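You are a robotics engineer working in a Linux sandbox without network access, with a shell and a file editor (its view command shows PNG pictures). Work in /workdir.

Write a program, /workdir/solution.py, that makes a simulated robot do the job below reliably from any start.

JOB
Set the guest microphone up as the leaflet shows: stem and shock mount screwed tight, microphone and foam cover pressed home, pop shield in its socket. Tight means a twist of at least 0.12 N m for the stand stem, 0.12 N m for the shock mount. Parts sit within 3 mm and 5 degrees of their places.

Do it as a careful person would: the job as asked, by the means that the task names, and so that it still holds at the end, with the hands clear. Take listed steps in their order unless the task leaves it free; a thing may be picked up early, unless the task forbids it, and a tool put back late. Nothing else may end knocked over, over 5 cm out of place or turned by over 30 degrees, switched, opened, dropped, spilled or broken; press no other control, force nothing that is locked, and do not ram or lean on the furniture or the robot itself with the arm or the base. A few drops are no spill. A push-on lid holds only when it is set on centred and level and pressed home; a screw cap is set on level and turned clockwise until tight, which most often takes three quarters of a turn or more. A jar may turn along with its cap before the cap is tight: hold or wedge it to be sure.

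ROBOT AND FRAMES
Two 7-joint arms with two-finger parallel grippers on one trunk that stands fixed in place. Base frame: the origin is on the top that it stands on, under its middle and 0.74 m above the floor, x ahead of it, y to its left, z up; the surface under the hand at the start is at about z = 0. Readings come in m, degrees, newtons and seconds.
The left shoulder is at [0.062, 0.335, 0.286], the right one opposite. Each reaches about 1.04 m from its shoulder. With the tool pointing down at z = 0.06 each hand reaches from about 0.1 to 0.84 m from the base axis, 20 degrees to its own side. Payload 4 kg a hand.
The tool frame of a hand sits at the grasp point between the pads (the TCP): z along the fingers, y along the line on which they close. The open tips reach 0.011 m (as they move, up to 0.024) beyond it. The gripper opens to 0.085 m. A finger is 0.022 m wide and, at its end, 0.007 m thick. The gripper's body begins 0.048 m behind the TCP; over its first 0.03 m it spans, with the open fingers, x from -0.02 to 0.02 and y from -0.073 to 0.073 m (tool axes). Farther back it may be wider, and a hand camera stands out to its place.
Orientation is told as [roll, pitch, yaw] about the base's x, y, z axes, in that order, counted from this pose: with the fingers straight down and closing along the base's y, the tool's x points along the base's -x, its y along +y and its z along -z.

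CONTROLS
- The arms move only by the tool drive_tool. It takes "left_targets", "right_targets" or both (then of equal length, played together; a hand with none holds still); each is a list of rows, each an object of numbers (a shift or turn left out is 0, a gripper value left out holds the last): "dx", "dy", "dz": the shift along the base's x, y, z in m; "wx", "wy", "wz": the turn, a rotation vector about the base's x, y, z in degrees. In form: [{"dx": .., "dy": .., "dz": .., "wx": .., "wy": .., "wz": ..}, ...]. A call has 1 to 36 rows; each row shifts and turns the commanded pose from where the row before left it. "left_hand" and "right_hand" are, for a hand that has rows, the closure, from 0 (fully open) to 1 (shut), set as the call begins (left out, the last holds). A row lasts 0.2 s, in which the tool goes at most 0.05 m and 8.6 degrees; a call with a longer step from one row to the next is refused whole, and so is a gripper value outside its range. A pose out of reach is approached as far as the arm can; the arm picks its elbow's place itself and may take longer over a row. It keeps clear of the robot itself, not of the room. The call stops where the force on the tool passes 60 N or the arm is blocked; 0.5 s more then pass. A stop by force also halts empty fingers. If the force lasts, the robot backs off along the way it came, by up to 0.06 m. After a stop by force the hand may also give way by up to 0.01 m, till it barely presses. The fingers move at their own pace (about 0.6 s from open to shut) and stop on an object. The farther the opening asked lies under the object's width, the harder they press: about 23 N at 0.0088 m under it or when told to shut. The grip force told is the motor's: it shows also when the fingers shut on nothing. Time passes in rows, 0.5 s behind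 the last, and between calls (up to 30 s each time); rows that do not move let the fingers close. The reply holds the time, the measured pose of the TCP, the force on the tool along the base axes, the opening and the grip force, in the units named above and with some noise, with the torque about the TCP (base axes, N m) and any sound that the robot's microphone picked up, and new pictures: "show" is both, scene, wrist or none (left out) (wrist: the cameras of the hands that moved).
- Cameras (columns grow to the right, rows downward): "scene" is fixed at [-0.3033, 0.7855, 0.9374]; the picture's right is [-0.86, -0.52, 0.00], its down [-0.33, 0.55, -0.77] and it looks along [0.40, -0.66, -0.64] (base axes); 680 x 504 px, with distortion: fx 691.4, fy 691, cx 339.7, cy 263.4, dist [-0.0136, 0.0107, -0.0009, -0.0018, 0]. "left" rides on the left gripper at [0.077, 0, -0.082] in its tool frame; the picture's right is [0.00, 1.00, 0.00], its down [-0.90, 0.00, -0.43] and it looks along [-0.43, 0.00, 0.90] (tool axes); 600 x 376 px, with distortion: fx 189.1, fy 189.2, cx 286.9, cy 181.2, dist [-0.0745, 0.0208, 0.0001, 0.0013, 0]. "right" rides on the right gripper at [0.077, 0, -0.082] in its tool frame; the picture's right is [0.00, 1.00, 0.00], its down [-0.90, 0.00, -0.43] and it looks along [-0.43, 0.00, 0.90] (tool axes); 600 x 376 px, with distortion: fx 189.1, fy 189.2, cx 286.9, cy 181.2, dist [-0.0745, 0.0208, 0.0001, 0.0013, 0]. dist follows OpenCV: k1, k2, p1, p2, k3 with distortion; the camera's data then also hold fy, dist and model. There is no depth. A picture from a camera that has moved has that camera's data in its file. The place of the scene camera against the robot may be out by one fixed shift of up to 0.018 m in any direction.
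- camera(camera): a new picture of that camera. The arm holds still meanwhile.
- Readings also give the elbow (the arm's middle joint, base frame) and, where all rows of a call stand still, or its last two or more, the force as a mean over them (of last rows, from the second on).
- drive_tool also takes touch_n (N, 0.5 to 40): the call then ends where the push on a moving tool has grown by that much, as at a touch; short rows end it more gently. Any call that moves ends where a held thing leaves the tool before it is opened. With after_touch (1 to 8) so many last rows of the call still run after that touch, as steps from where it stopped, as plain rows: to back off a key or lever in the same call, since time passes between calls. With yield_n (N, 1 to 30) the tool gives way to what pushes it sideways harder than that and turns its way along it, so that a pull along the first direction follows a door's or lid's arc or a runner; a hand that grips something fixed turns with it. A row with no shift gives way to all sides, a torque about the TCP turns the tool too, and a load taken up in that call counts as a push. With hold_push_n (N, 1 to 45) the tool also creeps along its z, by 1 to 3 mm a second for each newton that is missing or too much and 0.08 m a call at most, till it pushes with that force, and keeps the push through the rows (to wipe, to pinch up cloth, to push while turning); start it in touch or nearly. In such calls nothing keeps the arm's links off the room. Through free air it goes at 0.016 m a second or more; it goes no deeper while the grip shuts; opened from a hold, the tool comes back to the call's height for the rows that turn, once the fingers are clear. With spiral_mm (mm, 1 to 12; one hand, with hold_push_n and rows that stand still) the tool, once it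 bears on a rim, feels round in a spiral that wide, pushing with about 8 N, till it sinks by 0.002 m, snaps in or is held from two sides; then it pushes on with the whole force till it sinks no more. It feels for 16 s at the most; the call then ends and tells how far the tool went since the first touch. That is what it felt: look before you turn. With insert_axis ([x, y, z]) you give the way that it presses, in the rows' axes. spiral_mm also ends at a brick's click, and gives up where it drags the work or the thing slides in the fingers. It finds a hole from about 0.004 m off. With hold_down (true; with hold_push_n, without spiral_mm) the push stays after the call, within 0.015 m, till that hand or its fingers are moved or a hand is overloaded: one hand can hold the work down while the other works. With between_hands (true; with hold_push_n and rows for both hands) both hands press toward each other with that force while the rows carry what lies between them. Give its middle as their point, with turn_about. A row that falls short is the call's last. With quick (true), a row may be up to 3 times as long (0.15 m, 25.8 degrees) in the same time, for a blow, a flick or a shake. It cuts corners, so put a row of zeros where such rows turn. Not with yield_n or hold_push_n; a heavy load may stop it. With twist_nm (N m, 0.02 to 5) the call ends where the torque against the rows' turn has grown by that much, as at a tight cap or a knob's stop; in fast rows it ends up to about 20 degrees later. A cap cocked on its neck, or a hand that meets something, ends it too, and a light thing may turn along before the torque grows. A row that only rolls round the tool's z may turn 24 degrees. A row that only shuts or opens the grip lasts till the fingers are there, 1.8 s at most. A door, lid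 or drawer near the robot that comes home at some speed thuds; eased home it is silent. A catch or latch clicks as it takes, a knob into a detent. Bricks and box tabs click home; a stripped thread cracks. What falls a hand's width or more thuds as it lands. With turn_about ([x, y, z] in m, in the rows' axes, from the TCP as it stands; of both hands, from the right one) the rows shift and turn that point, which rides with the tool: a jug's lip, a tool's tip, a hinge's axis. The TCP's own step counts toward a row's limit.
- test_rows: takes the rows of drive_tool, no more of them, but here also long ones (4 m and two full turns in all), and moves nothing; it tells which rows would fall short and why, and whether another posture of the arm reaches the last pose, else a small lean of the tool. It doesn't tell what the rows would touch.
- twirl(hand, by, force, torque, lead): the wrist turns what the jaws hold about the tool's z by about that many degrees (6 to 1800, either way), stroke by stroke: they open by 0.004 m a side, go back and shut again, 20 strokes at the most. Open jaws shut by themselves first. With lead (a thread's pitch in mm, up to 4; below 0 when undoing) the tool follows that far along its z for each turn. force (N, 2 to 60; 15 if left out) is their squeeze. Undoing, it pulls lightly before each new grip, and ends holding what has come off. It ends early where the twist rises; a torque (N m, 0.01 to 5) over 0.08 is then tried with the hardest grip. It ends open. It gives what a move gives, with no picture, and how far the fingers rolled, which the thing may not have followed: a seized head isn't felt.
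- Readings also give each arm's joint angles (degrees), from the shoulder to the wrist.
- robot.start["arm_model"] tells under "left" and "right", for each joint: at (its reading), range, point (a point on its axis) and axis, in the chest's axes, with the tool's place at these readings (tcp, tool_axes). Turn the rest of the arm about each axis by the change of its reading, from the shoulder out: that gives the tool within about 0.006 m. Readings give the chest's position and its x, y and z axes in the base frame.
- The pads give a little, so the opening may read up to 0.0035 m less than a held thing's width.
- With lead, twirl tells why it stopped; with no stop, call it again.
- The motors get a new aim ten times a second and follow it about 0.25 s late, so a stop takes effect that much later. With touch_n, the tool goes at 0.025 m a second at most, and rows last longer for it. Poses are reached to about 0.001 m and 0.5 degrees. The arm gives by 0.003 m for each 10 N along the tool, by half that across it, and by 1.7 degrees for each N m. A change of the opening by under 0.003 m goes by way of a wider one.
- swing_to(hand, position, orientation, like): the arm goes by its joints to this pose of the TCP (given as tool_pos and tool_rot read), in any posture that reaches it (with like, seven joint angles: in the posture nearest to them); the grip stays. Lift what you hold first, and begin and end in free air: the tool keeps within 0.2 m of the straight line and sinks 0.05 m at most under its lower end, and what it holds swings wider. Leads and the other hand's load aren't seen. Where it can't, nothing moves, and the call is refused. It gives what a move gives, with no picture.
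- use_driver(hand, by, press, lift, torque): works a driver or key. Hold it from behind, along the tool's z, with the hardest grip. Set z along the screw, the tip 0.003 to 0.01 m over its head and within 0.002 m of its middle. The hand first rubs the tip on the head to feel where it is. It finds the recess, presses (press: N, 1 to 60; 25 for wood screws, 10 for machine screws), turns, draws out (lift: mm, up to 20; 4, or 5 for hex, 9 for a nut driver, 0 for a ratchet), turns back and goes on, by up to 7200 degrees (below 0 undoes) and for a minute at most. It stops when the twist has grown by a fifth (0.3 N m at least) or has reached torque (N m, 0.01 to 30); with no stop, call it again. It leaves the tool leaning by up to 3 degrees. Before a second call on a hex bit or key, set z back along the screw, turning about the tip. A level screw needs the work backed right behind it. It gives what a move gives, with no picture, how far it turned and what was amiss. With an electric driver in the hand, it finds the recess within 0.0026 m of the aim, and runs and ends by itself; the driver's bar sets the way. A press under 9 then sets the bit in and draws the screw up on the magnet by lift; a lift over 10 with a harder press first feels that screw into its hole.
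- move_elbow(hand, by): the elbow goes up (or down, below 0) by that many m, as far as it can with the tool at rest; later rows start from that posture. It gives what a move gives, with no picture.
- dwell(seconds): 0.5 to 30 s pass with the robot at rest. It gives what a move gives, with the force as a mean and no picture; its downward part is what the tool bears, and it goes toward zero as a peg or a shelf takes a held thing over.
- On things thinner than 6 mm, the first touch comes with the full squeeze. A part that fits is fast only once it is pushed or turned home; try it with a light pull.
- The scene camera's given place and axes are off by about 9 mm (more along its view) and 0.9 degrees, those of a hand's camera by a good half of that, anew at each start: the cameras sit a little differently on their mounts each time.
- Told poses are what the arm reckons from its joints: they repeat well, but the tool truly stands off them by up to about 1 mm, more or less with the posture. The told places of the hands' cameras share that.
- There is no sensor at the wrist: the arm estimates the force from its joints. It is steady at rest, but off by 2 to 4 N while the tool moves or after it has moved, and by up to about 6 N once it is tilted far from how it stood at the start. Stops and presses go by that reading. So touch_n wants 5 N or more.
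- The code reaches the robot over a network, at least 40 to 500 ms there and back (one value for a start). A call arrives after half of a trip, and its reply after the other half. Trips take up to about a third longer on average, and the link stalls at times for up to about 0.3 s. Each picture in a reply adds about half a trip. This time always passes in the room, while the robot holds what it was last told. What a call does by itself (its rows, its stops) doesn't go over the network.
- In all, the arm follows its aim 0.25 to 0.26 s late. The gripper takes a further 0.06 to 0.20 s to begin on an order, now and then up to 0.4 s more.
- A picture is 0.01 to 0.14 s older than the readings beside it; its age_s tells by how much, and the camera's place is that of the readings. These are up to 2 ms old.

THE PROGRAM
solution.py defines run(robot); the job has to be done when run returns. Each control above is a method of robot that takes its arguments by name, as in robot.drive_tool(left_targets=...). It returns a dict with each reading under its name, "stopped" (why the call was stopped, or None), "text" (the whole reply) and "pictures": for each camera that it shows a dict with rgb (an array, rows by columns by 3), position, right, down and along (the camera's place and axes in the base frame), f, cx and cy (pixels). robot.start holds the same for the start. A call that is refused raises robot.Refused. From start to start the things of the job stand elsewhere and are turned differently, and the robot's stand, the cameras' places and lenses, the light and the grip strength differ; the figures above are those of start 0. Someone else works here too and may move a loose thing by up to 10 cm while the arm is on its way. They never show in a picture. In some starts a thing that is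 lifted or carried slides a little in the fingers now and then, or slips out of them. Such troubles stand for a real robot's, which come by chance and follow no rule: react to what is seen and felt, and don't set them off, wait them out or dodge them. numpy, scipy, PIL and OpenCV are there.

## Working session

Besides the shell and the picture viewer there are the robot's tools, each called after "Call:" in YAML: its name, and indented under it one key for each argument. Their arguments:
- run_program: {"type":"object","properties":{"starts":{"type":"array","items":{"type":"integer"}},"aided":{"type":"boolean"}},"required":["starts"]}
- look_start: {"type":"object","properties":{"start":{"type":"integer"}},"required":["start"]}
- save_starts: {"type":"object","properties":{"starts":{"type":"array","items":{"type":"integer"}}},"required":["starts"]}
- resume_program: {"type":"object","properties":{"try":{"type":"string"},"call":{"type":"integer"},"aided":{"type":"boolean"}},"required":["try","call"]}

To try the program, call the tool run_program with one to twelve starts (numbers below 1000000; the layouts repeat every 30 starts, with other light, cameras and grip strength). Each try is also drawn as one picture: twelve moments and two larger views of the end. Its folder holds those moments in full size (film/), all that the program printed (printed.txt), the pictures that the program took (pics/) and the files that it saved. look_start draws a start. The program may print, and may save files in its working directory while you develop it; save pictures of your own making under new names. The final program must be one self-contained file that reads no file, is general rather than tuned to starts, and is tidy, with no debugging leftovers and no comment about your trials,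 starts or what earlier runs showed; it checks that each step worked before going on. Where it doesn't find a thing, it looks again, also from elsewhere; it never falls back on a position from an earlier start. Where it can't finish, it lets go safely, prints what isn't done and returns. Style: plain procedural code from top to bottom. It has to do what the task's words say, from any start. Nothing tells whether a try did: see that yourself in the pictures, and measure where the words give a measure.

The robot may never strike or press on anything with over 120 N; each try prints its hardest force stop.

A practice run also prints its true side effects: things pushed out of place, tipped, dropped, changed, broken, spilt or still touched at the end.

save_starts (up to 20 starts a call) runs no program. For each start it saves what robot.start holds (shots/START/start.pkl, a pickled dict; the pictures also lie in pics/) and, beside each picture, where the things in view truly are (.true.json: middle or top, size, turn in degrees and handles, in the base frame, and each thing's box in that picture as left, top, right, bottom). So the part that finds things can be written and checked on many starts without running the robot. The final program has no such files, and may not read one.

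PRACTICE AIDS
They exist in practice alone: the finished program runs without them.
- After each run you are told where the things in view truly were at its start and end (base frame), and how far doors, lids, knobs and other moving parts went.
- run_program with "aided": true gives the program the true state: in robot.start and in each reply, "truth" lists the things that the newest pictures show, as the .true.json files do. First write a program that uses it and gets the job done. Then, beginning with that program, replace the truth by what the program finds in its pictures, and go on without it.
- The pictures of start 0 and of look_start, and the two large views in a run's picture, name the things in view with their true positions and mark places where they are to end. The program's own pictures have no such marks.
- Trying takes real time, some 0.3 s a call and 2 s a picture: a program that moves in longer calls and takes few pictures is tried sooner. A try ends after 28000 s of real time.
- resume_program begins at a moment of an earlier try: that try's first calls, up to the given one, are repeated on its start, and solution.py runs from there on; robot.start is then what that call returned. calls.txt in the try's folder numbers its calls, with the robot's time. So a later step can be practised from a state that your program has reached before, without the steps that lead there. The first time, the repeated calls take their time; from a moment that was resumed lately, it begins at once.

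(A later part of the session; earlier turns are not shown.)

Call:
run_program:
  starts: [72,73,74,75,76,77,78,79,80,81,82,83]

```text
start 72: the program ran to its end; ended at 1000 s after 339 calls; force stops 0; side effects: none; picture: runs/032_start72/film.png
truly, at the start (base frame, m): stand foot middle [0.154, 0.1, 0.019], turned -107.0 degrees; pop shield middle [0.314, -0.152, 0.128], turned -75.0 degrees; stand stem middle [0.206, 0.222, 0.036], turned 7.0 degrees; shock mount middle [0.266, 0.36, 0.036], turned 90.0 degrees; guest microphone middle [0.143, -0.124, 0.058], turned -148.0 degrees; foam cover middle [0.135, -0.031, 0.027], turned -177.0 degrees; microphone leaflet middle [0.567, 0.074, 0.133], turned -85.0 degrees; parts block middle [0.301, -0.104, 0.019], turned -75.0 degrees; peg board middle [0.248, 0.371, 0.011], turned -103.0 degrees; frame rail middle [0.25, 0.89, 0.011], turned 1.0 degrees
truly, at the end (base frame, m): stand foot middle [0.154, 0.1, 0.019], turned -110.0 degrees; pop shield middle [0.133, 0.044, 0.127], turned -110.0 degrees; stand stem middle [0.155, 0.102, 0.062], turned 47.0 degrees; shock mount middle [0.155, 0.102, 0.11], turned 98.0 degrees; guest microphone middle [0.155, 0.102, 0.164], turned -148.0 degrees; foam cover middle [0.155, 0.102, 0.209], turned 162.0 degrees; peg board middle [0.248, 0.371, 0.011], turned -103.0 degrees

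start 73: the program ran to its end; ended at 944 s after 306 calls; force stops 0; side effects: none; picture: runs/032_start73/film.png
truly, at the start (base frame, m): stand foot middle [0.212, -0.209, 0.019], turned -43.0 degrees; pop shield middle [0.243, -0.588, 0.128], turned -84.0 degrees; stand stem middle [0.181, 0.013, 0.036], turned 36.0 degrees; shock mount middle [0.321, -0.048, 0.024], turned 22.0 degrees; guest microphone middle [0.23, -0.388, 0.058], turned -76.0 degrees; foam cover middle [0.377, -0.434, 0.027], turned -170.0 degrees; microphone leaflet middle [0.583, -0.277, 0.133], turned -90.0 degrees; parts block middle [0.237, -0.538, 0.019], turned -84.0 degrees; peg board middle [0.245, 0.09, 0.011], turned -90.0 degrees
truly, at the end (base frame, m): stand foot middle [0.213, -0.209, 0.019], turned -49.0 degrees; pop shield middle [0.252, -0.254, 0.127], turned -49.0 degrees; stand stem middle [0.211, -0.207, 0.062], turned -43.0 degrees; shock mount middle [0.211, -0.207, 0.11], turned 27.0 degrees; guest microphone middle [0.211, -0.207, 0.164], turned -56.0 degrees; foam cover middle [0.211, -0.207, 0.209], turned -95.0 degrees

start 74: the program ran to its end; ended at 1201 s after 425 calls; force stops 0; side effects: none; picture: runs/032_start74/film.png
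truly, at the start (base frame, m): stand foot middle [0.318, -0.12, 0.019], turned -123.0 degrees; pop shield middle [0.3, -0.536, 0.128], turned -78.0 degrees; stand stem middle [0.164, 0.268, 0.036], turned 93.0 degrees; shock mount middle [0.225, 0.038, 0.024], turned -110.0 degrees; guest microphone middle [0.148, -0.195, 0.058], turned -4.0 degrees; foam cover middle [0.319, -0.305, 0.027], turned 14.0 degrees; microphone leaflet middle [0.565, -0.027, 0.133], turned -102.0 degrees; parts block middle [0.289, -0.488, 0.019], turned -78.0 degrees; peg board middle [0.244, 0.19, 0.011], turned -90.0 degrees
truly, at the end (base frame, m): stand foot middle [0.319, -0.12, 0.019], turned -126.0 degrees; pop shield middle [0.18, -0.198, 0.008], turned 41.0 degrees; stand stem middle [0.32, -0.118, 0.062], turned -104.0 degrees; shock mount middle [0.32, -0.118, 0.11], turned -126.0 degrees; guest microphone middle [0.32, -0.118, 0.164], turned -16.0 degrees; foam cover middle [0.32, -0.118, 0.209], turned 19.0 degrees
Not done: shield (no way to do it within reach).

start 75: the program ran to its end; ended at 2005 s after 635 calls; force stops 0; side effects: none; picture: runs/032_start75/film.png
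truly, at the start (base frame, m): stand foot middle [0.239, 0.261, 0.019], turned -138.0 degrees; pop shield middle [0.118, -0.136, 0.128], turned -117.0 degrees; stand stem middle [0.534, 0.335, 0.036], turned 176.0 degrees; shock mount middle [0.395, 0.553, 0.024], turned 136.0 degrees; guest microphone middle [0.121, -0.083, 0.07], turned -32.0 degrees; foam cover middle [0.068, 0.193, 0.027], turned -66.0 degrees; microphone leaflet middle [0.506, 0.018, 0.133], turned -143.0 degrees; peg board middle [0.387, 0.433, 0.011], turned -110.0 degrees; parts block middle [0.141, -0.091, 0.019], turned -117.0 degrees
truly, at the end (base frame, m): stand foot middle [0.207, 0.347, 0.019], turned -138.0 degrees; pop shield middle [0.118, -0.136, 0.128], turned -117.0 degrees; stand stem middle [0.209, 0.349, 0.068], turned -93.0 degrees; shock mount middle [0.395, 0.553, 0.024], turned 136.0 degrees; guest microphone middle [0.121, -0.083, 0.07], turned -32.0 degrees; foam cover middle [0.068, 0.193, 0.027], turned -66.0 degrees
Not done: stem, mount, mic, foam, shield (the stem is out of reach).

start 76: the program ran to its end; ended at 1034 s after 351 calls; force stops 0; side effects: none; picture: runs/032_start76/film.png
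truly, at the start (base frame, m): stand foot middle [0.235, -0.245, 0.019], turned 16.0 degrees; pop shield middle [0.168, -0.507, 0.128], turned -103.0 degrees; stand stem middle [0.218, 0.273, 0.036], turned -46.0 degrees; shock mount middle [0.292, -0.023, 0.024], turned 106.0 degrees; guest microphone middle [0.298, -0.422, 0.058], turned -101.0 degrees; microphone leaflet middle [0.524, -0.057, 0.133], turned -74.0 degrees; parts block middle [0.18, -0.459, 0.019], turned -103.0 degrees
truly, at the end (base frame, m): stand foot middle [0.236, -0.245, 0.019], turned 9.0 degrees; pop shield middle [0.295, -0.235, 0.127], turned 9.0 degrees; stand stem middle [0.234, -0.245, 0.062], turned -2.0 degrees; shock mount middle [0.234, -0.245, 0.11], turned 115.0 degrees; guest microphone middle [0.234, -0.245, 0.164], turned -42.0 degrees; foam cover middle [0.234, -0.245, 0.209], turned 103.0 degrees

start 77: the program ran to its end; ended at 1153 s after 428 calls; force stops 0; side effects: none; picture: runs/032_start77/film.png
truly, at the start (base frame, m): stand foot middle [0.16, -0.142, 0.019], turned 76.0 degrees; pop shield middle [0.321, -0.4, 0.128], turned -64.0 degrees; stand stem middle [0.169, 0.151, 0.036], turned -105.0 degrees; shock mount middle [0.298, 0.157, 0.024], turned 95.0 degrees; guest microphone middle [0.169, 0.008, 0.058], turned -174.0 degrees; foam cover middle [0.174, -0.305, 0.027], turned 89.0 degrees; microphone leaflet middle [0.509, -0.014, 0.133], turned -105.0 degrees; parts block middle [0.299, -0.355, 0.019], turned -64.0 degrees
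truly, at the end (base frame, m): stand foot middle [0.161, -0.142, 0.019], turned 72.0 degrees; pop shield middle [0.179, -0.085, 0.127], turned 72.0 degrees; stand stem middle [0.16, -0.144, 0.062], turned 139.0 degrees; shock mount middle [0.16, -0.144, 0.11], turned 97.0 degrees; guest microphone middle [0.16, -0.144, 0.164], turned -158.0 degrees; foam cover middle [0.16, -0.144, 0.209], turned 28.0 degrees; parts block middle [0.299, -0.355, 0.019], turned -64.0 degrees

start 78: the program ran to its end; ended at 3462 s after 897 calls; force stops 4, the hardest at 68 N; side effects: none; picture: runs/032_start78/film.png
truly, at the start (base frame, m): stand foot middle [0.195, -0.065, 0.019], turned 179.0 degrees; pop shield middle [0.215, -0.475, 0.128], turned -68.0 degrees; stand stem middle [0.254, 0.214, 0.048], turned 121.0 degrees; shock mount middle [0.101, 0.087, 0.024], turned 161.0 degrees; guest microphone middle [0.194, -0.43, 0.07], turned -89.0 degrees; foam cover middle [0.136, -0.2, 0.027], turned -72.0 degrees; microphone leaflet middle [0.481, -0.232, 0.133], turned -101.0 degrees; peg board middle [0.288, 0.215, 0.011], turned -69.0 degrees; parts block middle [0.197, -0.429, 0.019], turned -68.0 degrees
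truly, at the end (base frame, m): stand foot middle [0.194, -0.066, 0.019], turned 176.0 degrees; pop shield middle [0.134, -0.061, 0.127], turned -4.0 degrees; stand stem middle [0.196, -0.066, 0.062], turned 167.0 degrees; shock mount middle [0.196, -0.066, 0.11], turned -83.0 degrees; guest microphone middle [0.196, -0.066, 0.164], turned 11.0 degrees; foam cover middle [0.196, -0.066, 0.209], turned -45.0 degrees

start 79: the program ran to its end; ended at 1196 s after 473 calls; force stops 0; side effects: none; picture: runs/032_start79/film.png
truly, at the start (base frame, m): stand foot middle [0.336, -0.083, 0.019], turned -28.0 degrees; pop shield middle [0.373, -0.514, 0.128], turned -96.0 degrees; stand stem middle [0.321, 0.299, 0.036], turned -83.0 degrees; shock mount middle [0.153, 0.057, 0.024], turned -2.0 degrees; guest microphone middle [0.323, -0.251, 0.058], turned 18.0 degrees; foam cover middle [0.149, -0.224, 0.027], turned -97.0 degrees; microphone leaflet middle [0.565, -0.031, 0.133], turned -93.0 degrees; peg board middle [0.188, 0.191, 0.011], turned -76.0 degrees; parts block middle [0.379, -0.465, 0.019], turned -96.0 degrees
truly, at the end (base frame, m): stand foot middle [0.337, -0.082, 0.019], turned -33.0 degrees; pop shield middle [0.387, -0.115, 0.127], turned -33.0 degrees; stand stem middle [0.335, -0.081, 0.062], turned 86.0 degrees; shock mount middle [0.335, -0.081, 0.11], turned 26.0 degrees; guest microphone middle [0.335, -0.081, 0.164], turned 15.0 degrees; foam cover middle [0.335, -0.081, 0.209], turned -69.0 degrees

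start 80: the program ran to its end; ended at 934 s after 324 calls; force stops 0; side effects: none; picture: runs/032_start80/film.png
truly, at the start (base frame, m): stand foot middle [0.269, -0.074, 0.019], turned -41.0 degrees; pop shield middle [0.266, -0.437, 0.128], turned -118.0 degrees; stand stem middle [0.361, 0.156, 0.036], turned -56.0 degrees; shock mount middle [0.142, 0.235, 0.024], turned 46.0 degrees; guest microphone middle [0.161, -0.379, 0.058], turned -76.0 degrees; foam cover middle [0.18, -0.226, 0.027], turned -151.0 degrees; microphone leaflet middle [0.562, -0.015, 0.133], turned -105.0 degrees; parts block middle [0.289, -0.393, 0.019], turned -118.0 degrees
truly, at the end (base frame, m): stand foot middle [0.27, -0.074, 0.019], turned -42.0 degrees; pop shield middle [0.314, -0.114, 0.127], turned -42.0 degrees; stand stem middle [0.268, -0.072, 0.062], turned -97.0 degrees; shock mount middle [0.268, -0.072, 0.11], turned 136.0 degrees; guest microphone middle [0.268, -0.072, 0.164], turned -178.0 degrees; foam cover middle [0.268, -0.072, 0.209], turned -143.0 degrees; parts block middle [0.289, -0.393, 0.019], turned -118.0 degrees

start 81: the program ran to its end; ended at 1017 s after 366 calls; force stops 0; side effects: none; picture: runs/032_start81/film.png
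truly, at the start (base frame, m): stand foot middle [0.304, -0.231, 0.019], turned 57.0 degrees; pop shield middle [0.242, -0.638, 0.128], turned -99.0 degrees; stand stem middle [0.366, -0.042, 0.036], turned 30.0 degrees; shock mount middle [0.178, 0.09, 0.036], turned 147.0 degrees; guest microphone middle [0.192, -0.384, 0.058], turned -63.0 degrees; foam cover middle [0.364, -0.402, 0.027], turned 51.0 degrees; microphone leaflet middle [0.557, -0.221, 0.133], turned -91.0 degrees; parts block middle [0.25, -0.589, 0.019], turned -99.0 degrees
truly, at the end (base frame, m): stand foot middle [0.304, -0.231, 0.019], turned 52.0 degrees; pop shield middle [0.34, -0.184, 0.127], turned -128.0 degrees; stand stem middle [0.302, -0.233, 0.062], turned 6.0 degrees; shock mount middle [0.302, -0.233, 0.11], turned 105.0 degrees; guest microphone middle [0.302, -0.233, 0.164], turned -26.0 degrees; foam cover middle [0.302, -0.233, 0.209], turned 97.0 degrees; peg board middle [0.167, 0.112, 0.011], turned -124.0 degrees

start 82: the program ran to its end; ended at 1062 s after 344 calls; force stops 0; side effects: none; picture: runs/032_start82/film.png
truly, at the start (base frame, m): stand foot middle [0.231, 0.031, 0.019], turned 85.0 degrees; pop shield middle [0.134, -0.223, 0.128], turned -85.0 degrees; stand stem middle [0.305, 0.492, 0.036], turned -34.0 degrees; shock mount middle [0.272, 0.218, 0.024], turned -128.0 degrees; guest microphone middle [0.363, -0.232, 0.058], turned 46.0 degrees; foam cover middle [0.161, 0.211, 0.027], turned -71.0 degrees; microphone leaflet middle [0.504, 0.173, 0.133], turned -94.0 degrees; peg board middle [0.245, 0.39, 0.011], turned -90.0 degrees; parts block middle [0.129, -0.174, 0.019], turned -85.0 degrees
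truly, at the end (base frame, m): stand foot middle [0.23, 0.031, 0.019], turned 79.0 degrees; pop shield middle [0.241, 0.09, 0.127], turned 79.0 degrees; stand stem middle [0.23, 0.029, 0.062], turned -121.0 degrees; shock mount middle [0.23, 0.029, 0.11], turned -78.0 degrees; guest microphone middle [0.23, 0.029, 0.164], turned 54.0 degrees; foam cover middle [0.23, 0.029, 0.209], turned 48.0 degrees; peg board middle [0.245, 0.39, 0.011], turned -90.0 degrees

start 83: the program ran to its end; ended at 1088 s after 355 calls; force stops 0; side effects: none; picture: runs/032_start83/film.png
truly, at the start (base frame, m): stand foot middle [0.273, 0.2, 0.019], turned 80.0 degrees; pop shield middle [0.314, -0.109, 0.128], turned -116.0 degrees; stand stem middle [0.237, 0.324, 0.036], turned -99.0 degrees; shock mount middle [0.091, 0.433, 0.036], turned -86.0 degrees; guest microphone middle [0.151, -0.164, 0.058], turned 9.0 degrees; foam cover middle [0.114, 0.182, 0.027], turned -39.0 degrees; parts block middle [0.336, -0.064, 0.019], turned -116.0 degrees; microphone leaflet middle [0.581, 0.223, 0.133], turned -99.0 degrees; peg board middle [0.137, 0.502, 0.011], turned -106.0 degrees
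truly, at the end (base frame, m): stand foot middle [0.271, 0.205, 0.019], turned 74.0 degrees; pop shield middle [0.287, 0.262, 0.127], turned 74.0 degrees; stand stem middle [0.27, 0.202, 0.062], turned -54.0 degrees; shock mount middle [0.27, 0.202, 0.11], turned -162.0 degrees; guest microphone middle [0.27, 0.202, 0.164], turned 54.0 degrees; foam cover middle [0.27, 0.202, 0.209], turned -5.0 degrees
```

View /workdir/runs/032_start74/film.png

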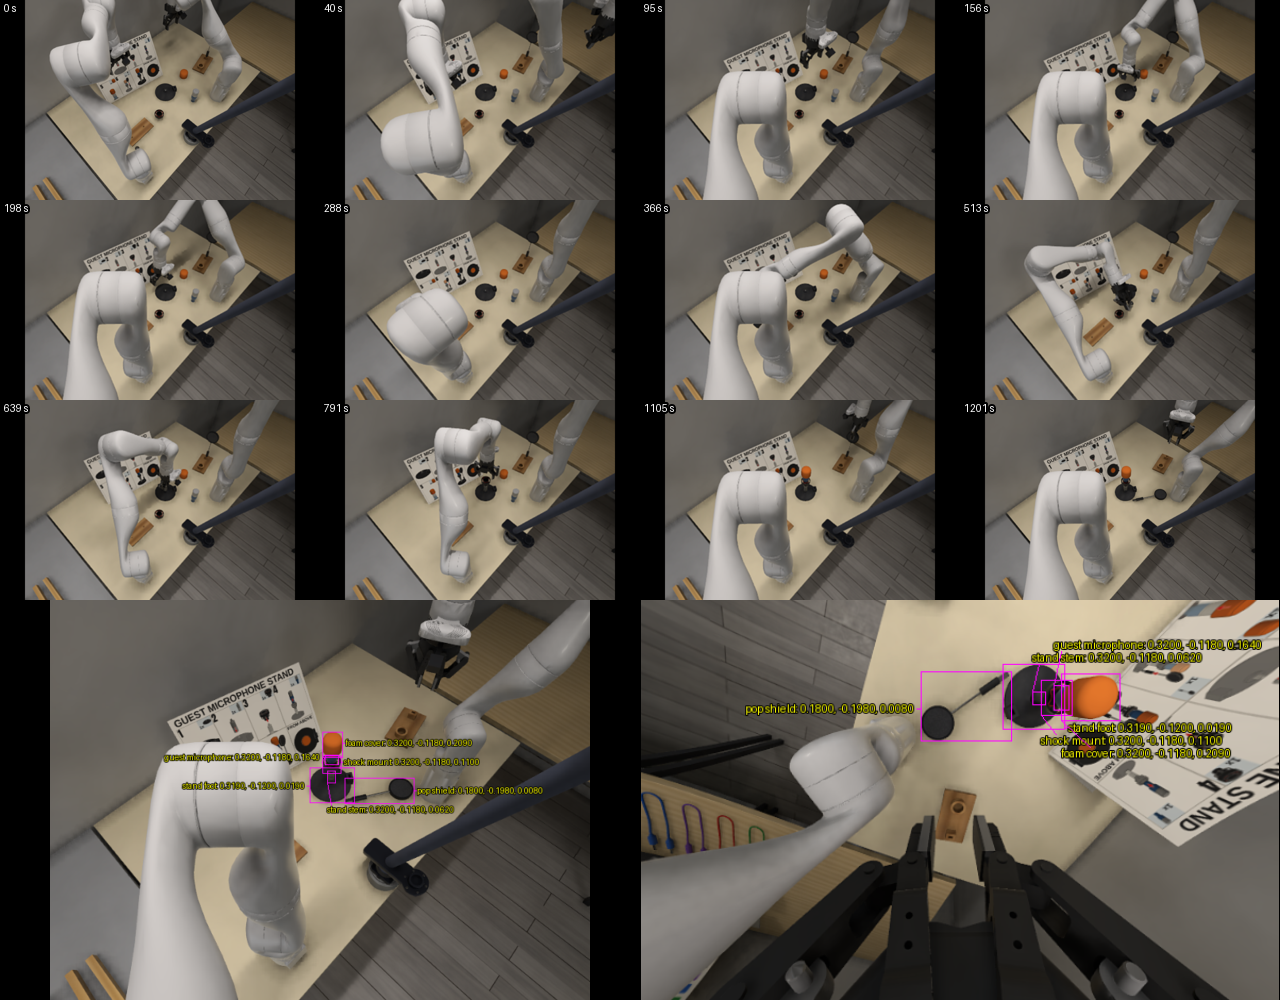

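View /workdir/runs/032_start75/film.png

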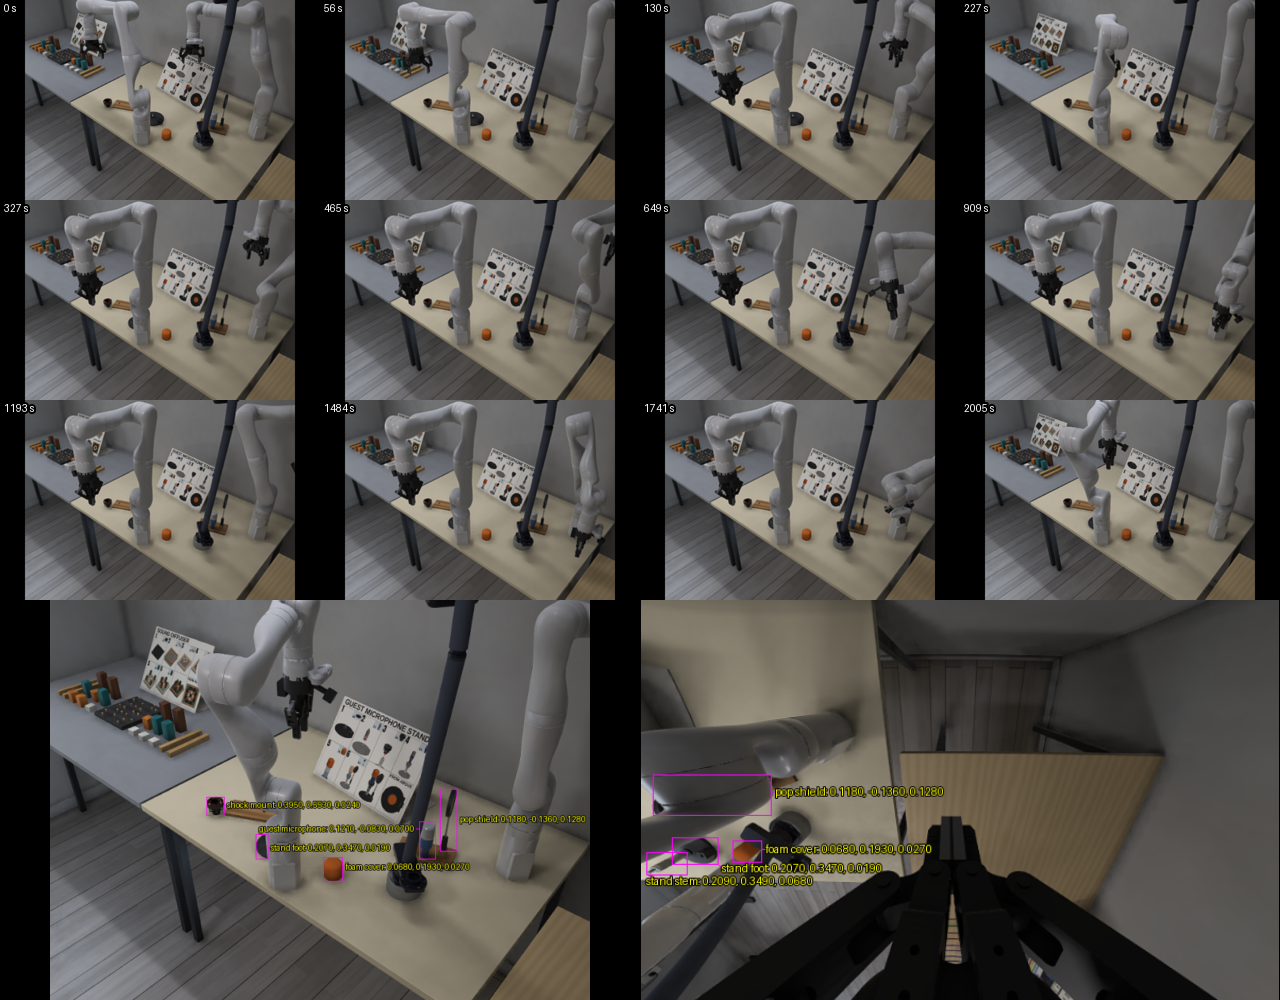

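View /workdir/runs/032_start78/film.png

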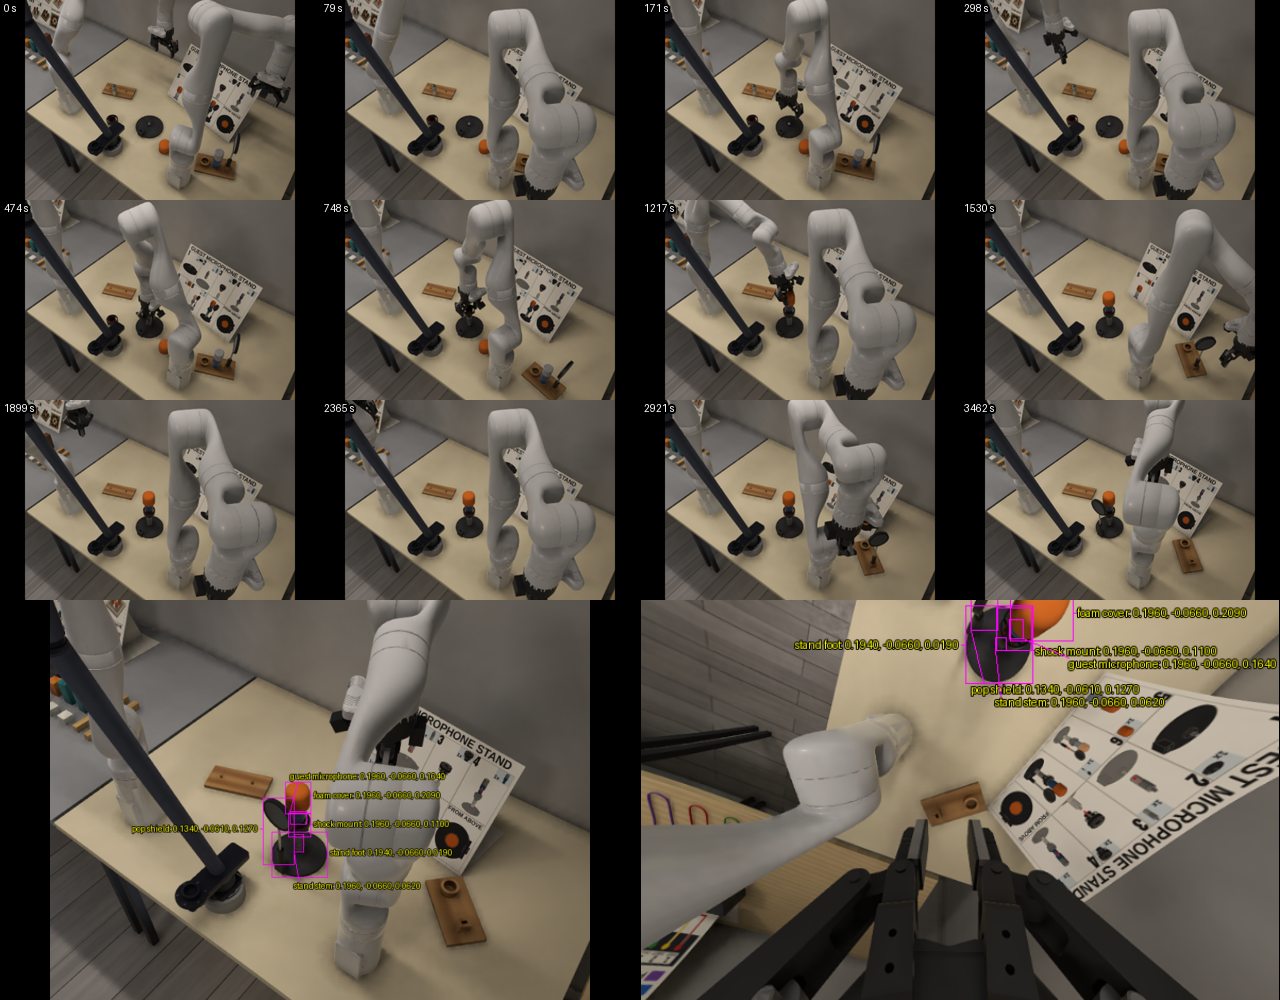

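```bash
cd /workdir; nproc; ls dev src; wc -l src/*.py; cat dev/build.py; cat dev/trace.py
```

```text
2
dev:
__pycache__
build.py
cal.pkl
cal.py
cam.py
col.pkl
col.py
d1.py
d2.py
d3.py
d4.py
data.py
drop.py
ed.py
f1.py
f2.py
f3.py
f4.py
f5.py
fake.py
feet.pkl
h1.py
h2.py
h3.py
h4.py
h5.py
h6.py
held.pkl
hook.py
kin.py
lg.sh
lib.py
lint.py
mkstocks.py
mont.py
new_old.py
p1.py
p2.py
p3.py
par.sh
pk.py
r1.py
r2.py
r3.py
r4.py
r5.py
r6.py
s1.py
s2.py
s3.py
s4.py
seg.sh
shape.py
shape2.py
stocks.pkl
sum.sh
t1.py
t2.py
t3.py
t4.py
trace.py
tri.py
truth.py
v1.py
v2.py
v3.py
v4.py
v5.py
v6.py
y1.py
y2.py
y3.py
y4.py

src:
10_head.py
20_geometry.py
30_motion.py
40_cameras.py
44_outlines.py
46_finding.py
50_looking.py
60_handling.py
70_fitting.py
    96 src/10_head.py
   250 src/20_geometry.py
   342 src/30_motion.py
   125 src/40_cameras.py
   147 src/44_outlines.py
   396 src/46_finding.py
   201 src/50_looking.py
   405 src/60_handling.py
   347 src/70_fitting.py
  2309 total
import sys,glob
parts=[open(f).read().rstrip('\n') for f in sorted(glob.glob('/workdir/src/*.py'))]
out='\n\n\n'.join(parts)+'\n'
if sys.argv[1]!='final':
    out+='\n\n'+open('/workdir/dev/hook.py').read()
    for f in sys.argv[2:]: out+='\n\n'+open('/workdir/dev/'+f).read()
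    out+='\n\nrun=hooked(run)\n'
open('/workdir/solution.py','w').write(out); compile(out,'solution.py','exec'); print(len(out.split('\n')),'lines')
# ---- dev trace
_take=take_view
def _plain(t): return dict(base=np.array(t.base),axes=np.array(t.axes))
def take_view(job,hand):
    v=_take(job,hand); d=dict(vars(v)); d['lens']=dict(vars(v.lens)); d['rgb']=cv2.imencode('.png',v.rgb)[1]; d['call']=job.robot.n
    d['truth']=json.loads(json.dumps(TRUTH)); d['held']=dict(vars(job.held)) if job.held else None
    d={k:x for k,x in d.items() if k in ('hand','rgb','lens','tool','told_place','told_axes','robot','call','truth','held')}; d['opening']=opening_of(job,hand)
    d['things']={n:_plain(t) for n,t in job.things.items()}; d['on_stand']=list(job.on_stand); d['corrections']=dict(job.corrections); d['shades']=dict(job.table_shades)
    d['leaflet']=_plain(job.leaflet) if job.leaflet else None; d['tag']=STACK[-1] if STACK else ''
    with open('views.pkl','ab') as f: pickle.dump(d,f)
    return v
STACK=[]
def _true(n):
    t=TRUTH.get(FULL[n]); return f" TRUE {t['centre']} y{t['yaw']} t{t['tilt']} z{t['foot_top_z'][0]}".replace(', ',',') if t else ''
def _show(n,t):
    if t is None: return 'None'
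    m=middle_of(n,t)+(0.0025*t.axes[:,0] if n=='foot' else 0); tilt=np.degrees(np.arccos(np.clip(t.axes[2,2],-1,1)))
    return f"mid{np.round(m,4).tolist()} z{t.base[2]:.4f} y{bearing(t.axes[:,0] if tilt<30 else t.axes[:,2]):.1f} t{tilt:.1f} q{getattr(t,'quality',-1):.2f}".replace(', ',',')+_true(n)
def _held(job):
    h=job.held
    return f"held {h.name} base{np.round(h.base,4).tolist()} axis{np.round(h.axes[:,2],3).tolist()} ".replace(', ',',')+_show(h.name,held_thing(job)) if h else 'empty'
def _wrap(fn,after=None,enter=True):
    f=globals()[fn]
    def g(*a,**k):
        names=[x for x in a if isinstance(x,str)]
        if enter: log('>'*(len(STACK)+1),fn,*names)
        STACK.append(fn); t0=_time.process_time()
        try: r=f(*a,**k)
        except (Setback,Slip) as e:
            if not getattr(e,'told',0): log('!! SETBACK in',fn,*names,':',e); e.told=1
            raise
        finally: STACK.pop()
        if after: log('  =',fn,*names,after(r,*a),f'cpu{_time.process_time()-t0:.1f}')
        return r
    globals()[fn]=g
def _stock(r,job):
    pickle.dump({k:v for k,v in vars(job).items() if k not in('robot','now')},open('stock.pkl','wb'))
    return ''.join('\n      '+n+' '+_show(n,t) for n,t in job.things.items())
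_wrap('take_stock',_stock); _wrap('calibrate',lambda r,job,hand,g:np.round(job.corrections[hand],4).tolist())
_wrap('fit_camera',lambda r,*a:(np.round(r[0],4).tolist(),round(r[1],2)),False)
_wrap('recognise',lambda r,job,v,n,near:_show(n,r),False)
_wrap('stand_in',lambda r,job,v:f"{r} "+_show('foot',job.things['foot']),False)
_wrap('fit_held',lambda r,job,*a:_held(job),False); _wrap('feel_depth',lambda r,job,*a:f"{r if r is None else round(r,4)} "+_held(job),False)
_wrap('guess_place',lambda r,job,v,n,*a:_show(n,job.things.get(n)),False)
_wrap('seen_height',lambda r,job,h,n:f"{r:.4f} seat {PARTS[n].seat}"+_true(n),False)
_wrap('take',lambda r,job,*a:_held(job)); _wrap('line_up',lambda r,job:_show(job.held.name,r[0])+f' turn {r[1]}')
for _n in 'shove reset_posture find_socket survey locate hand_over install fetch set_down feel_in press_home screw_tight hover_over grip_again regain_footing clear_away'.split(): _wrap(_n)
_wrap('travel',None,False); _wrap('find_stand',None,False)
```

```bash
cd /workdir; cp solution.py /tmp/solution_031.py; cp -r src /tmp/src_031; cat src/10_head.py src/20_geometry.py
```

```text
"""Sets up the guest microphone: stem, shock mount, microphone, foam cover, pop shield.

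A pose of a hand is [x, y, z, yaw, lean, roll] (m, degrees). With all angles zero the
fingers point down and close along y; a positive lean lifts the hand camera's side.
"""
import contextlib
import functools
import itertools
import re
from types import SimpleNamespace

import cv2
import numpy as np
from scipy.ndimage import uniform_filter1d
from scipy.optimize import least_squares
from scipy.spatial.distance import cdist
from scipy.spatial.transform import Rotation

SIDE = {"left": 1, "right": -1}
OTHER = {"left": "right", "right": "left"}
UP = np.array([0.0, 0.0, 1.0])
NO_BALLS = np.zeros((0, 4))
FINGERS_DOWN = np.diag([-1.0, 1.0, -1.0])
UPPER_ARM, FOREARM, WRIST_TO_TCP = 0.4207, 0.3143, 0.3095
WIDEST = 0.085

# The parts in the leaflet's order. Heights count from a part's lower end. A part is a stack of round,
# convex sections, each a list of (height, radius); paint tells its colour between two heights. grip is
# the height at which the TCP takes it, and width what the fingers then measure. Over the table, its lower
# end first meets its place at rim, has surely found the way in at bite, and is home at seat.
PARTS = {
    "foot": SimpleNamespace(
        sections=[[(0, 0.066), (0.002, 0.0678), (0.008, 0.0675), (0.021, 0.014)],
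                  [(0.021, 0.013), (0.026, 0.013)], [(0.026, 0.005), (0.038, 0.005)]],
        paint=[(0, 0.037, "dark")]),
    "stem": SimpleNamespace(
        sections=[[(0, 0.0112), (0.03, 0.0115), (0.054, 0.0115), (0.06, 0.0111)], [(0.06, 0.005), (0.072, 0.005)]],
        paint=[(0, 0.0715, "steel")],
        grip=0.045, width=0.0226, rim=0.038, bite=0.035, seat=0.026),
    "mount": SimpleNamespace(
        sections=[[(0, 0.0124), (0.016, 0.0124)], [(0.016, 0.016), (0.048, 0.016)],
                  [(0.0317, 0.0272), (0.046, 0.0272)]],
        paint=[(0, 0.048, "dark")],
        grip=0.038, width=0.054, rim=0.098, bite=0.095, seat=0.086),
    "mic": SimpleNamespace(
        sections=[[(0, 0.0123), (0.03, 0.0123)],
                  [(0.03, 0.012), (0.0415, 0.0183), (0.075, 0.0188), (0.1114, 0.0188), (0.115, 0.0157)]],
        paint=[(0, 0.074, "blue"), (0.074, 0.115, "steel")],
        grip=0.095, width=0.0373, rim=0.134, bite=0.125, seat=0.1065),
    "foam": SimpleNamespace(
        sections=[[(0, 0.0264), (0.003, 0.027), (0.04, 0.027), (0.0464, 0.0253), (0.0506, 0.021), (0.054, 0.012)]],
        paint=[(0, 0.054, "orange")],
        grip=0.034, width=0.054, rim=0.2215, bite=0.209, seat=0.182),
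    "shield": SimpleNamespace(
        sections=[[(0, 0.005), (0.024, 0.005)], [(0.024, 0.0083), (0.064, 0.0083)], [(0.064, 0.003), (0.15, 0.003)]],
        paint=[(0.025, 0.064, "dark"), (0.151, 0.23, "dark")],
        grip=0.21, width=0.01, rim=0.036, bite=0.026, seat=0.012),
}
SCREWED = ("stem", "mount")
PLAINEST_FIRST = ("foam", "shield", "mount", "mic", "stem")

# The tilts at which a part can come to rest (the shield also on the edge of its disc), the lines that show
# round it as (height, radius), and where it can be gripped when it lies, as (height, width).
ON_EDGE = 79.4
RESTING_TILTS = {"foot": [0], "stem": [0, 90], "mount": [0, 54, 90, 180], "mic": [0, 90], "foam": [0, 90, 180],
                 "shield": [0, 90, ON_EDGE]}
LINES = {"stem": [(0.03, 0.0115), (0.054, 0.0115)], "mic": [(0.074, 0.0188), (0.115, 0.0157)], "foam": [],
         "mount": [(0.046, 0.0245), (0.046, 0.0272), (0.048, 0.0135), (0.048, 0.016)], "shield": [(0.024, 0.0083)]}
LYING_GRIPS = {"stem": [(0.045, 0.0226), (0.03, 0.0226), (0.012, 0.0226)], "mount": [(0.038, 0.054)],
               "mic": [(0.095, 0.0373), (0.065, 0.0373), (0.018, 0.0246)], "foam": [(0.034, 0.054), (0.02, 0.054)],
               "shield": [(0.046, 0.0166), (0.107, 0.006), (0.21, 0.01)]}

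# The shield's disc, the foot's socket with its slot, the wooden boards and the leaning leaflet.
DISC_HEIGHT, DISC_RADIUS, DISC_HALF = 0.19, 0.04, 0.005
SOCKET_OUT, SOCKET_TOP, SOCKET_HALF, SLOT_HALF = 0.062, 0.036, (0.0104, 0.0137), (0.0035, 0.0064)
BOARD_TOP, PEG_TOP, RING_TOP, RING_OUT = 0.012, 0.023, 0.037, 0.1
LEAFLET_WIDTH, LEAFLET_DEPTH, LEAFLET_HEIGHT = 0.42, 0.193, 0.265

# Colours as ranges of log brightness, log red/green and log green/blue, each against the table top's.
COLOURS = {
    "table": [(-0.55, 0.6), (-0.05, 0.05), (-0.05, 0.065)],
    "wood": [(-1.8, 0.0), (0.13, 0.46), (0.11, 0.6)],
    "orange": [(-1.9, 0.1), (0.47, 0.9), (0.6, 1.4)],
    "blue": [(-1.9, 0.0), (-0.9, -0.13), (-0.9, -0.2)],
    "dark": [(-9.0, -0.85), (-0.3, 1.5), (-0.5, 0.08)],
    "steel": [(-1.3, 0.0), (-0.13, 0.14), (-0.26, 0.12)],
    "paper": [(-0.55, 0.7), (-0.1, 0.03), (-0.2, -0.042)],
}


class Setback(Exception):
    """A step did not work out; the caller may try it another way."""


class Slip(Exception):
    """The held part has left the fingers."""
# ---------------------------------------------------------------- geometry


def wrap(degrees):
    return (degrees + 180.0) % 360.0 - 180.0


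def unit(vector):
    return vector / np.linalg.norm(vector, axis=-1, keepdims=True)


def heading(degrees):
    return np.array([np.cos(np.radians(degrees)), np.sin(np.radians(degrees)), 0.0])


def bearing(vector):
    return float(np.degrees(np.arctan2(vector[1], vector[0])))


def gap(a, b):
    """Distance of two points as seen from above."""
    return float(np.hypot(a[0] - b[0], a[1] - b[1]))


def spin(axis, degrees):
    """Rotation matrix about the x (0), y (1) or z (2) axis."""
    c, s = np.cos(np.radians(degrees)), np.sin(np.radians(degrees))
    i, j = (axis + 1) % 3, (axis + 2) % 3
    matrix = np.eye(3)
    matrix[i, i], matrix[i, j], matrix[j, i], matrix[j, j] = c, -s, s, c
    return matrix


def tool_axes(pose):
    return spin(2, pose[3]) @ spin(0, pose[5]) @ spin(1, pose[4]) @ FINGERS_DOWN


def pose_of(position, axes):
    yaw, roll, lean = Rotation.from_matrix(axes @ FINGERS_DOWN).as_euler("ZXY", degrees=True)
    return np.array([*position, yaw, lean, roll])


def raised(pose, by):
    return np.array(pose, float) + [0, 0, by, 0, 0, 0]


def backed_off(pose, by):
    return np.array(pose, float) - [*(by * tool_axes(pose)[:, 2]), 0, 0, 0]


def slant_of(pose):
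    """The angle between the fingers and straight down."""
    return float(np.degrees(np.arccos(np.clip(-tool_axes(pose)[2, 2], -1, 1))))


def chain(a, b, radius, end_radius=None):
    """Balls [x, y, z, r] along a rod from a to b."""
    end_radius = radius if end_radius is None else end_radius
    count = int(np.linalg.norm(np.subtract(b, a)) / (0.7 * min(radius, end_radius))) + 2
    return np.linspace([*a, radius], [*b, end_radius], count)


def placed(balls, position, axes):
    return np.column_stack([balls[:, :3] @ axes.T + position, balls[:, 3]])


def lowest(balls, pose=None):
    """The height of the lowest point of balls, which ride with the tool if a pose is given."""
    balls = balls if pose is None else placed(balls, pose[:3], tool_axes(pose))
    return float((balls[:, 2] - balls[:, 3]).min())


def rooms_between(balls, others):
    """For each of the balls, the room between it and the nearest of the others."""
    return (cdist(balls[:, :3], others[:, :3]) - balls[:, 3:] - others[:, 3]).min(axis=1)


def room_between(balls, others):
    return float(rooms_between(balls, others).min())


# ---------------------------------------------------------------- the robot's body


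def shoulder(hand):
    return np.array([0.06, 0.33 * SIDE[hand], 0.2858])


def posture(hand, pose):
    """Joint angles, elbow and wrist with the elbow up; None outside the joints' comfortable range."""
    axes = tool_axes(pose)
    wrist = pose[:3] - WRIST_TO_TCP * axes[:, 2]
    reach = wrist - shoulder(hand)
    span, out = np.linalg.norm(reach), np.hypot(reach[0], reach[1])
    if not 0.255 < span < 0.722 or out < 0.09:
        return None
    pan = bearing(reach)
    bend = np.degrees(np.arccos((span**2 - UPPER_ARM**2 - FOREARM**2) / (2 * UPPER_ARM * FOREARM)))
    lift = np.degrees(np.arctan2(out, reach[2])
                      - np.arccos((span**2 + UPPER_ARM**2 - FOREARM**2) / (2 * span * UPPER_ARM)))
    rest = (spin(2, pan) @ spin(1, lift + bend)).T @ axes @ spin(2, 180)
    twist, flex = bearing(rest[:, 2]), np.degrees(np.arccos(np.clip(rest[2, 2], -1, 1)))
    roll = bearing([-rest[2, 0], rest[2, 1]])
    if abs(pan) > 160 or abs(twist) > 140 or not 12 < flex < 113 or abs(roll) > 165:
        return None
    side = SIDE[hand]
    joints = [-side * pan, lift, 0.0, bend, side * twist, flex, side * roll]
    elbow = shoulder(hand) + UPPER_ARM * (spin(2, pan) @ spin(1, lift))[:, 2]
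    return SimpleNamespace(joints=joints, elbow=elbow, wrist=wrist)


def tip_reach(opening):
    """How far the finger tips stand beyond the TCP."""
    return np.sqrt(0.057**2 - (opening / 2 - 0.004) ** 2) - 0.0328


def finger_corners(*openings):
    """The outer corners of the finger tips at these openings, as balls without size in the tool frame."""
    return np.array([(x, side * (opening / 2 + 0.007), tip_reach(opening), 0)
                     for opening in openings for x in (-0.011, 0.011) for side in (-1, 1)])


def hand_balls(opening):
    """The fingers, gripper body, camera and wrist as balls in the tool frame."""
    half, tip = opening / 2, tip_reach(opening)
    balls = [(0.077, 0, -0.092, 0.028), (0.045, 0, -0.115, 0.025)]
    balls += [(0.062, y, -0.155, 0.024) for y in (-0.028, 0, 0.028)]
    balls += [(0, 0, -0.092, 0.04)] + [(0, 0, z, 0.047) for z in np.arange(-0.13, -0.32, -0.035)]
    for s in (-1, 1):
        balls += [(x, s * (half + 0.0035), tip - back, 0.004)
                  for x in (-0.007, 0.007) for back in (0.004, 0.012, 0.02)]
        balls += [(0, s * (half + 0.007), tip - 0.032, 0.011), (0, s * (half + 0.012), tip - 0.048, 0.015),
                  (0, s * (0.044 + 0.12 * opening), -0.052, 0.019), (0, s * 0.04, -0.075, 0.022),
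                  (0, s * 0.015, -0.068, 0.02)]
    return np.array(balls)


@functools.cache
def fixed_balls():
    """The mast with its bracket, and the two arms' columns."""
    parts = [chain([0, 0, 0.02], [0, 0, 0.04], 0.052), chain([0, 0, 0.05], [0, 0, 0.1], 0.03),
             chain([-0.1, 0, 0.103], [0.055, 0, 0.103], 0.03), chain([0, 0, 0.11], [-0.17, 0, 0.8], 0.025)]
    for hand in SIDE:
        foot = shoulder(hand) * [1, 1, 0]
        parts += [chain(foot, foot + 0.08 * UP, 0.048), chain(foot + 0.1 * UP, foot + 0.16 * UP, 0.048),
                  chain(foot + 0.2 * UP, shoulder(hand), 0.055, 0.068)]
    return np.vstack(parts)


def arm_at(hand, pose, opening, elbow=None):
    """An arm, hand included, at a pose; with the elbow up unless its place is given."""
    elbow = posture(hand, pose).elbow if elbow is None else np.array(elbow)
    return np.vstack([chain(shoulder(hand), elbow, 0.062), chain(elbow, backed_off(pose, WRIST_TO_TCP)[:3], 0.056),
                      placed(hand_balls(opening), pose[:3], tool_axes(pose))])


def arm_balls(job, hand):
    """An arm as it stands now."""
    return arm_at(hand, where(job, hand), opening_of(job, hand), job.now[hand + "_elbow"])


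# ---------------------------------------------------------------- the things on the table


def thing_at(base, yaw=0.0, tilt=0.0, roll=0.0):
    """A thing with its lower end at base; its z axis is tilted toward the yaw's heading."""
    return SimpleNamespace(base=np.array(base, float), axes=spin(2, yaw) @ spin(1, tilt) @ spin(2, roll))


def shifted(thing, by):
    return SimpleNamespace(base=thing.base + by, axes=thing.axes)


def stands(thing):
    return thing.axes[2, 2] > 0.98


def length_of(name):
    return DISC_HEIGHT + DISC_RADIUS if name == "shield" else max(section[-1][0] for section in PARTS[name].sections)


def radius_at(name, z):
    return max(np.interp(z, *np.transpose(section), left=0, right=0) for section in PARTS[name].sections)


def middle_of(name, thing):
    return thing.base + thing.axes[:, 2] * length_of(name) / 2


def ring(count):
    angles = np.linspace(0, 2 * np.pi, count, endpoint=False)
    return np.column_stack([np.cos(angles), np.sin(angles), 0 * angles])


@functools.cache
def part_balls(name):
    """A part as balls in its own frame."""
    top = np.vstack(PARTS[name].sections)[:, 0].max()
    balls = []
    for z in np.linspace(0.002 if name == "foot" else 0.005, top - 0.005, int(top / 0.011) + 1):
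        radius = radius_at(name, z)
        size = min(radius, 0.0115 if radius < 0.012 else 0.007)
        balls += [(*point, size) for point in ring(int((radius - size) * 550) + 1) * (radius - size) + z * UP]
    if name == "foot":
        balls += [(SOCKET_OUT, y, z, 0.011) for y in (-0.008, 0.008) for z in (0.012, 0.026)]
    if name == "shield":
        balls += [(0, r * y, DISC_HEIGHT + r * z, 0.0055) for r in (0.017, 0.035) for y, z, _ in ring(int(r * 700))]
    return np.array(balls)


def balls_of(name, thing):
    return placed(part_balls(name), thing.base, thing.axes)


def leaflet_points(leaflet, across, up):
    """Points of the leaflet's face; across runs from -1 to 1, up from 0 to 1."""
    local = np.stack([up * LEAFLET_DEPTH, across * LEAFLET_WIDTH / 2, up * LEAFLET_HEIGHT], axis=-1)
    return local @ leaflet.axes.T + leaflet.base


def held_thing(job):
    """The held part in the base frame."""
    pose = where(job, job.held.hand)
    return SimpleNamespace(base=pose[:3] + tool_axes(pose) @ job.held.base, axes=tool_axes(pose) @ job.held.axes)


def known_things(job, leave_out):
    """The things whose place is known, the held one included, as (name, thing) pairs."""
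    things = dict(job.things, **({job.held.name: held_thing(job)} if job.held else {}))
    return [(name, thing) for name, thing in things.items() if name not in leave_out]


def robot_balls(job, hand):
    """The rest of the robot, as a hand meets it: the other arm is parked, unless it is waiting with a part."""
    other = OTHER[hand]
    arm = arm_balls(job, other) if job.waiting == other else arm_at(other, park_poses(other)[-1], 0)
    return np.vstack([fixed_balls(), arm + [0, 0, 0, 0.01], *job.berths[hand]])


def obstacle_balls(job, hand, leave_out=()):
    """All that a hand has to keep off."""
    parts = [robot_balls(job, hand), job.boards, job.wall]
    if job.held and job.held.hand == OTHER[hand] == job.waiting:
        parts.append(balls_of(job.held.name, held_thing(job)))
    parts += [balls_of(name, thing) for name, thing in job.things.items() if name not in leave_out]
    if job.leaflet:
        face = leaflet_points(job.leaflet, *np.meshgrid(np.linspace(-1, 1, 18), np.linspace(0, 1, 14))).reshape(-1, 3)
        recess = 0.012 * np.clip(1 - face[:, 2:] / 0.1, 0, 1) * job.leaflet.axes[:, 0]
        parts.append(np.column_stack([face + recess, np.full(len(face), 0.018)]))
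    return np.vstack(parts)
```

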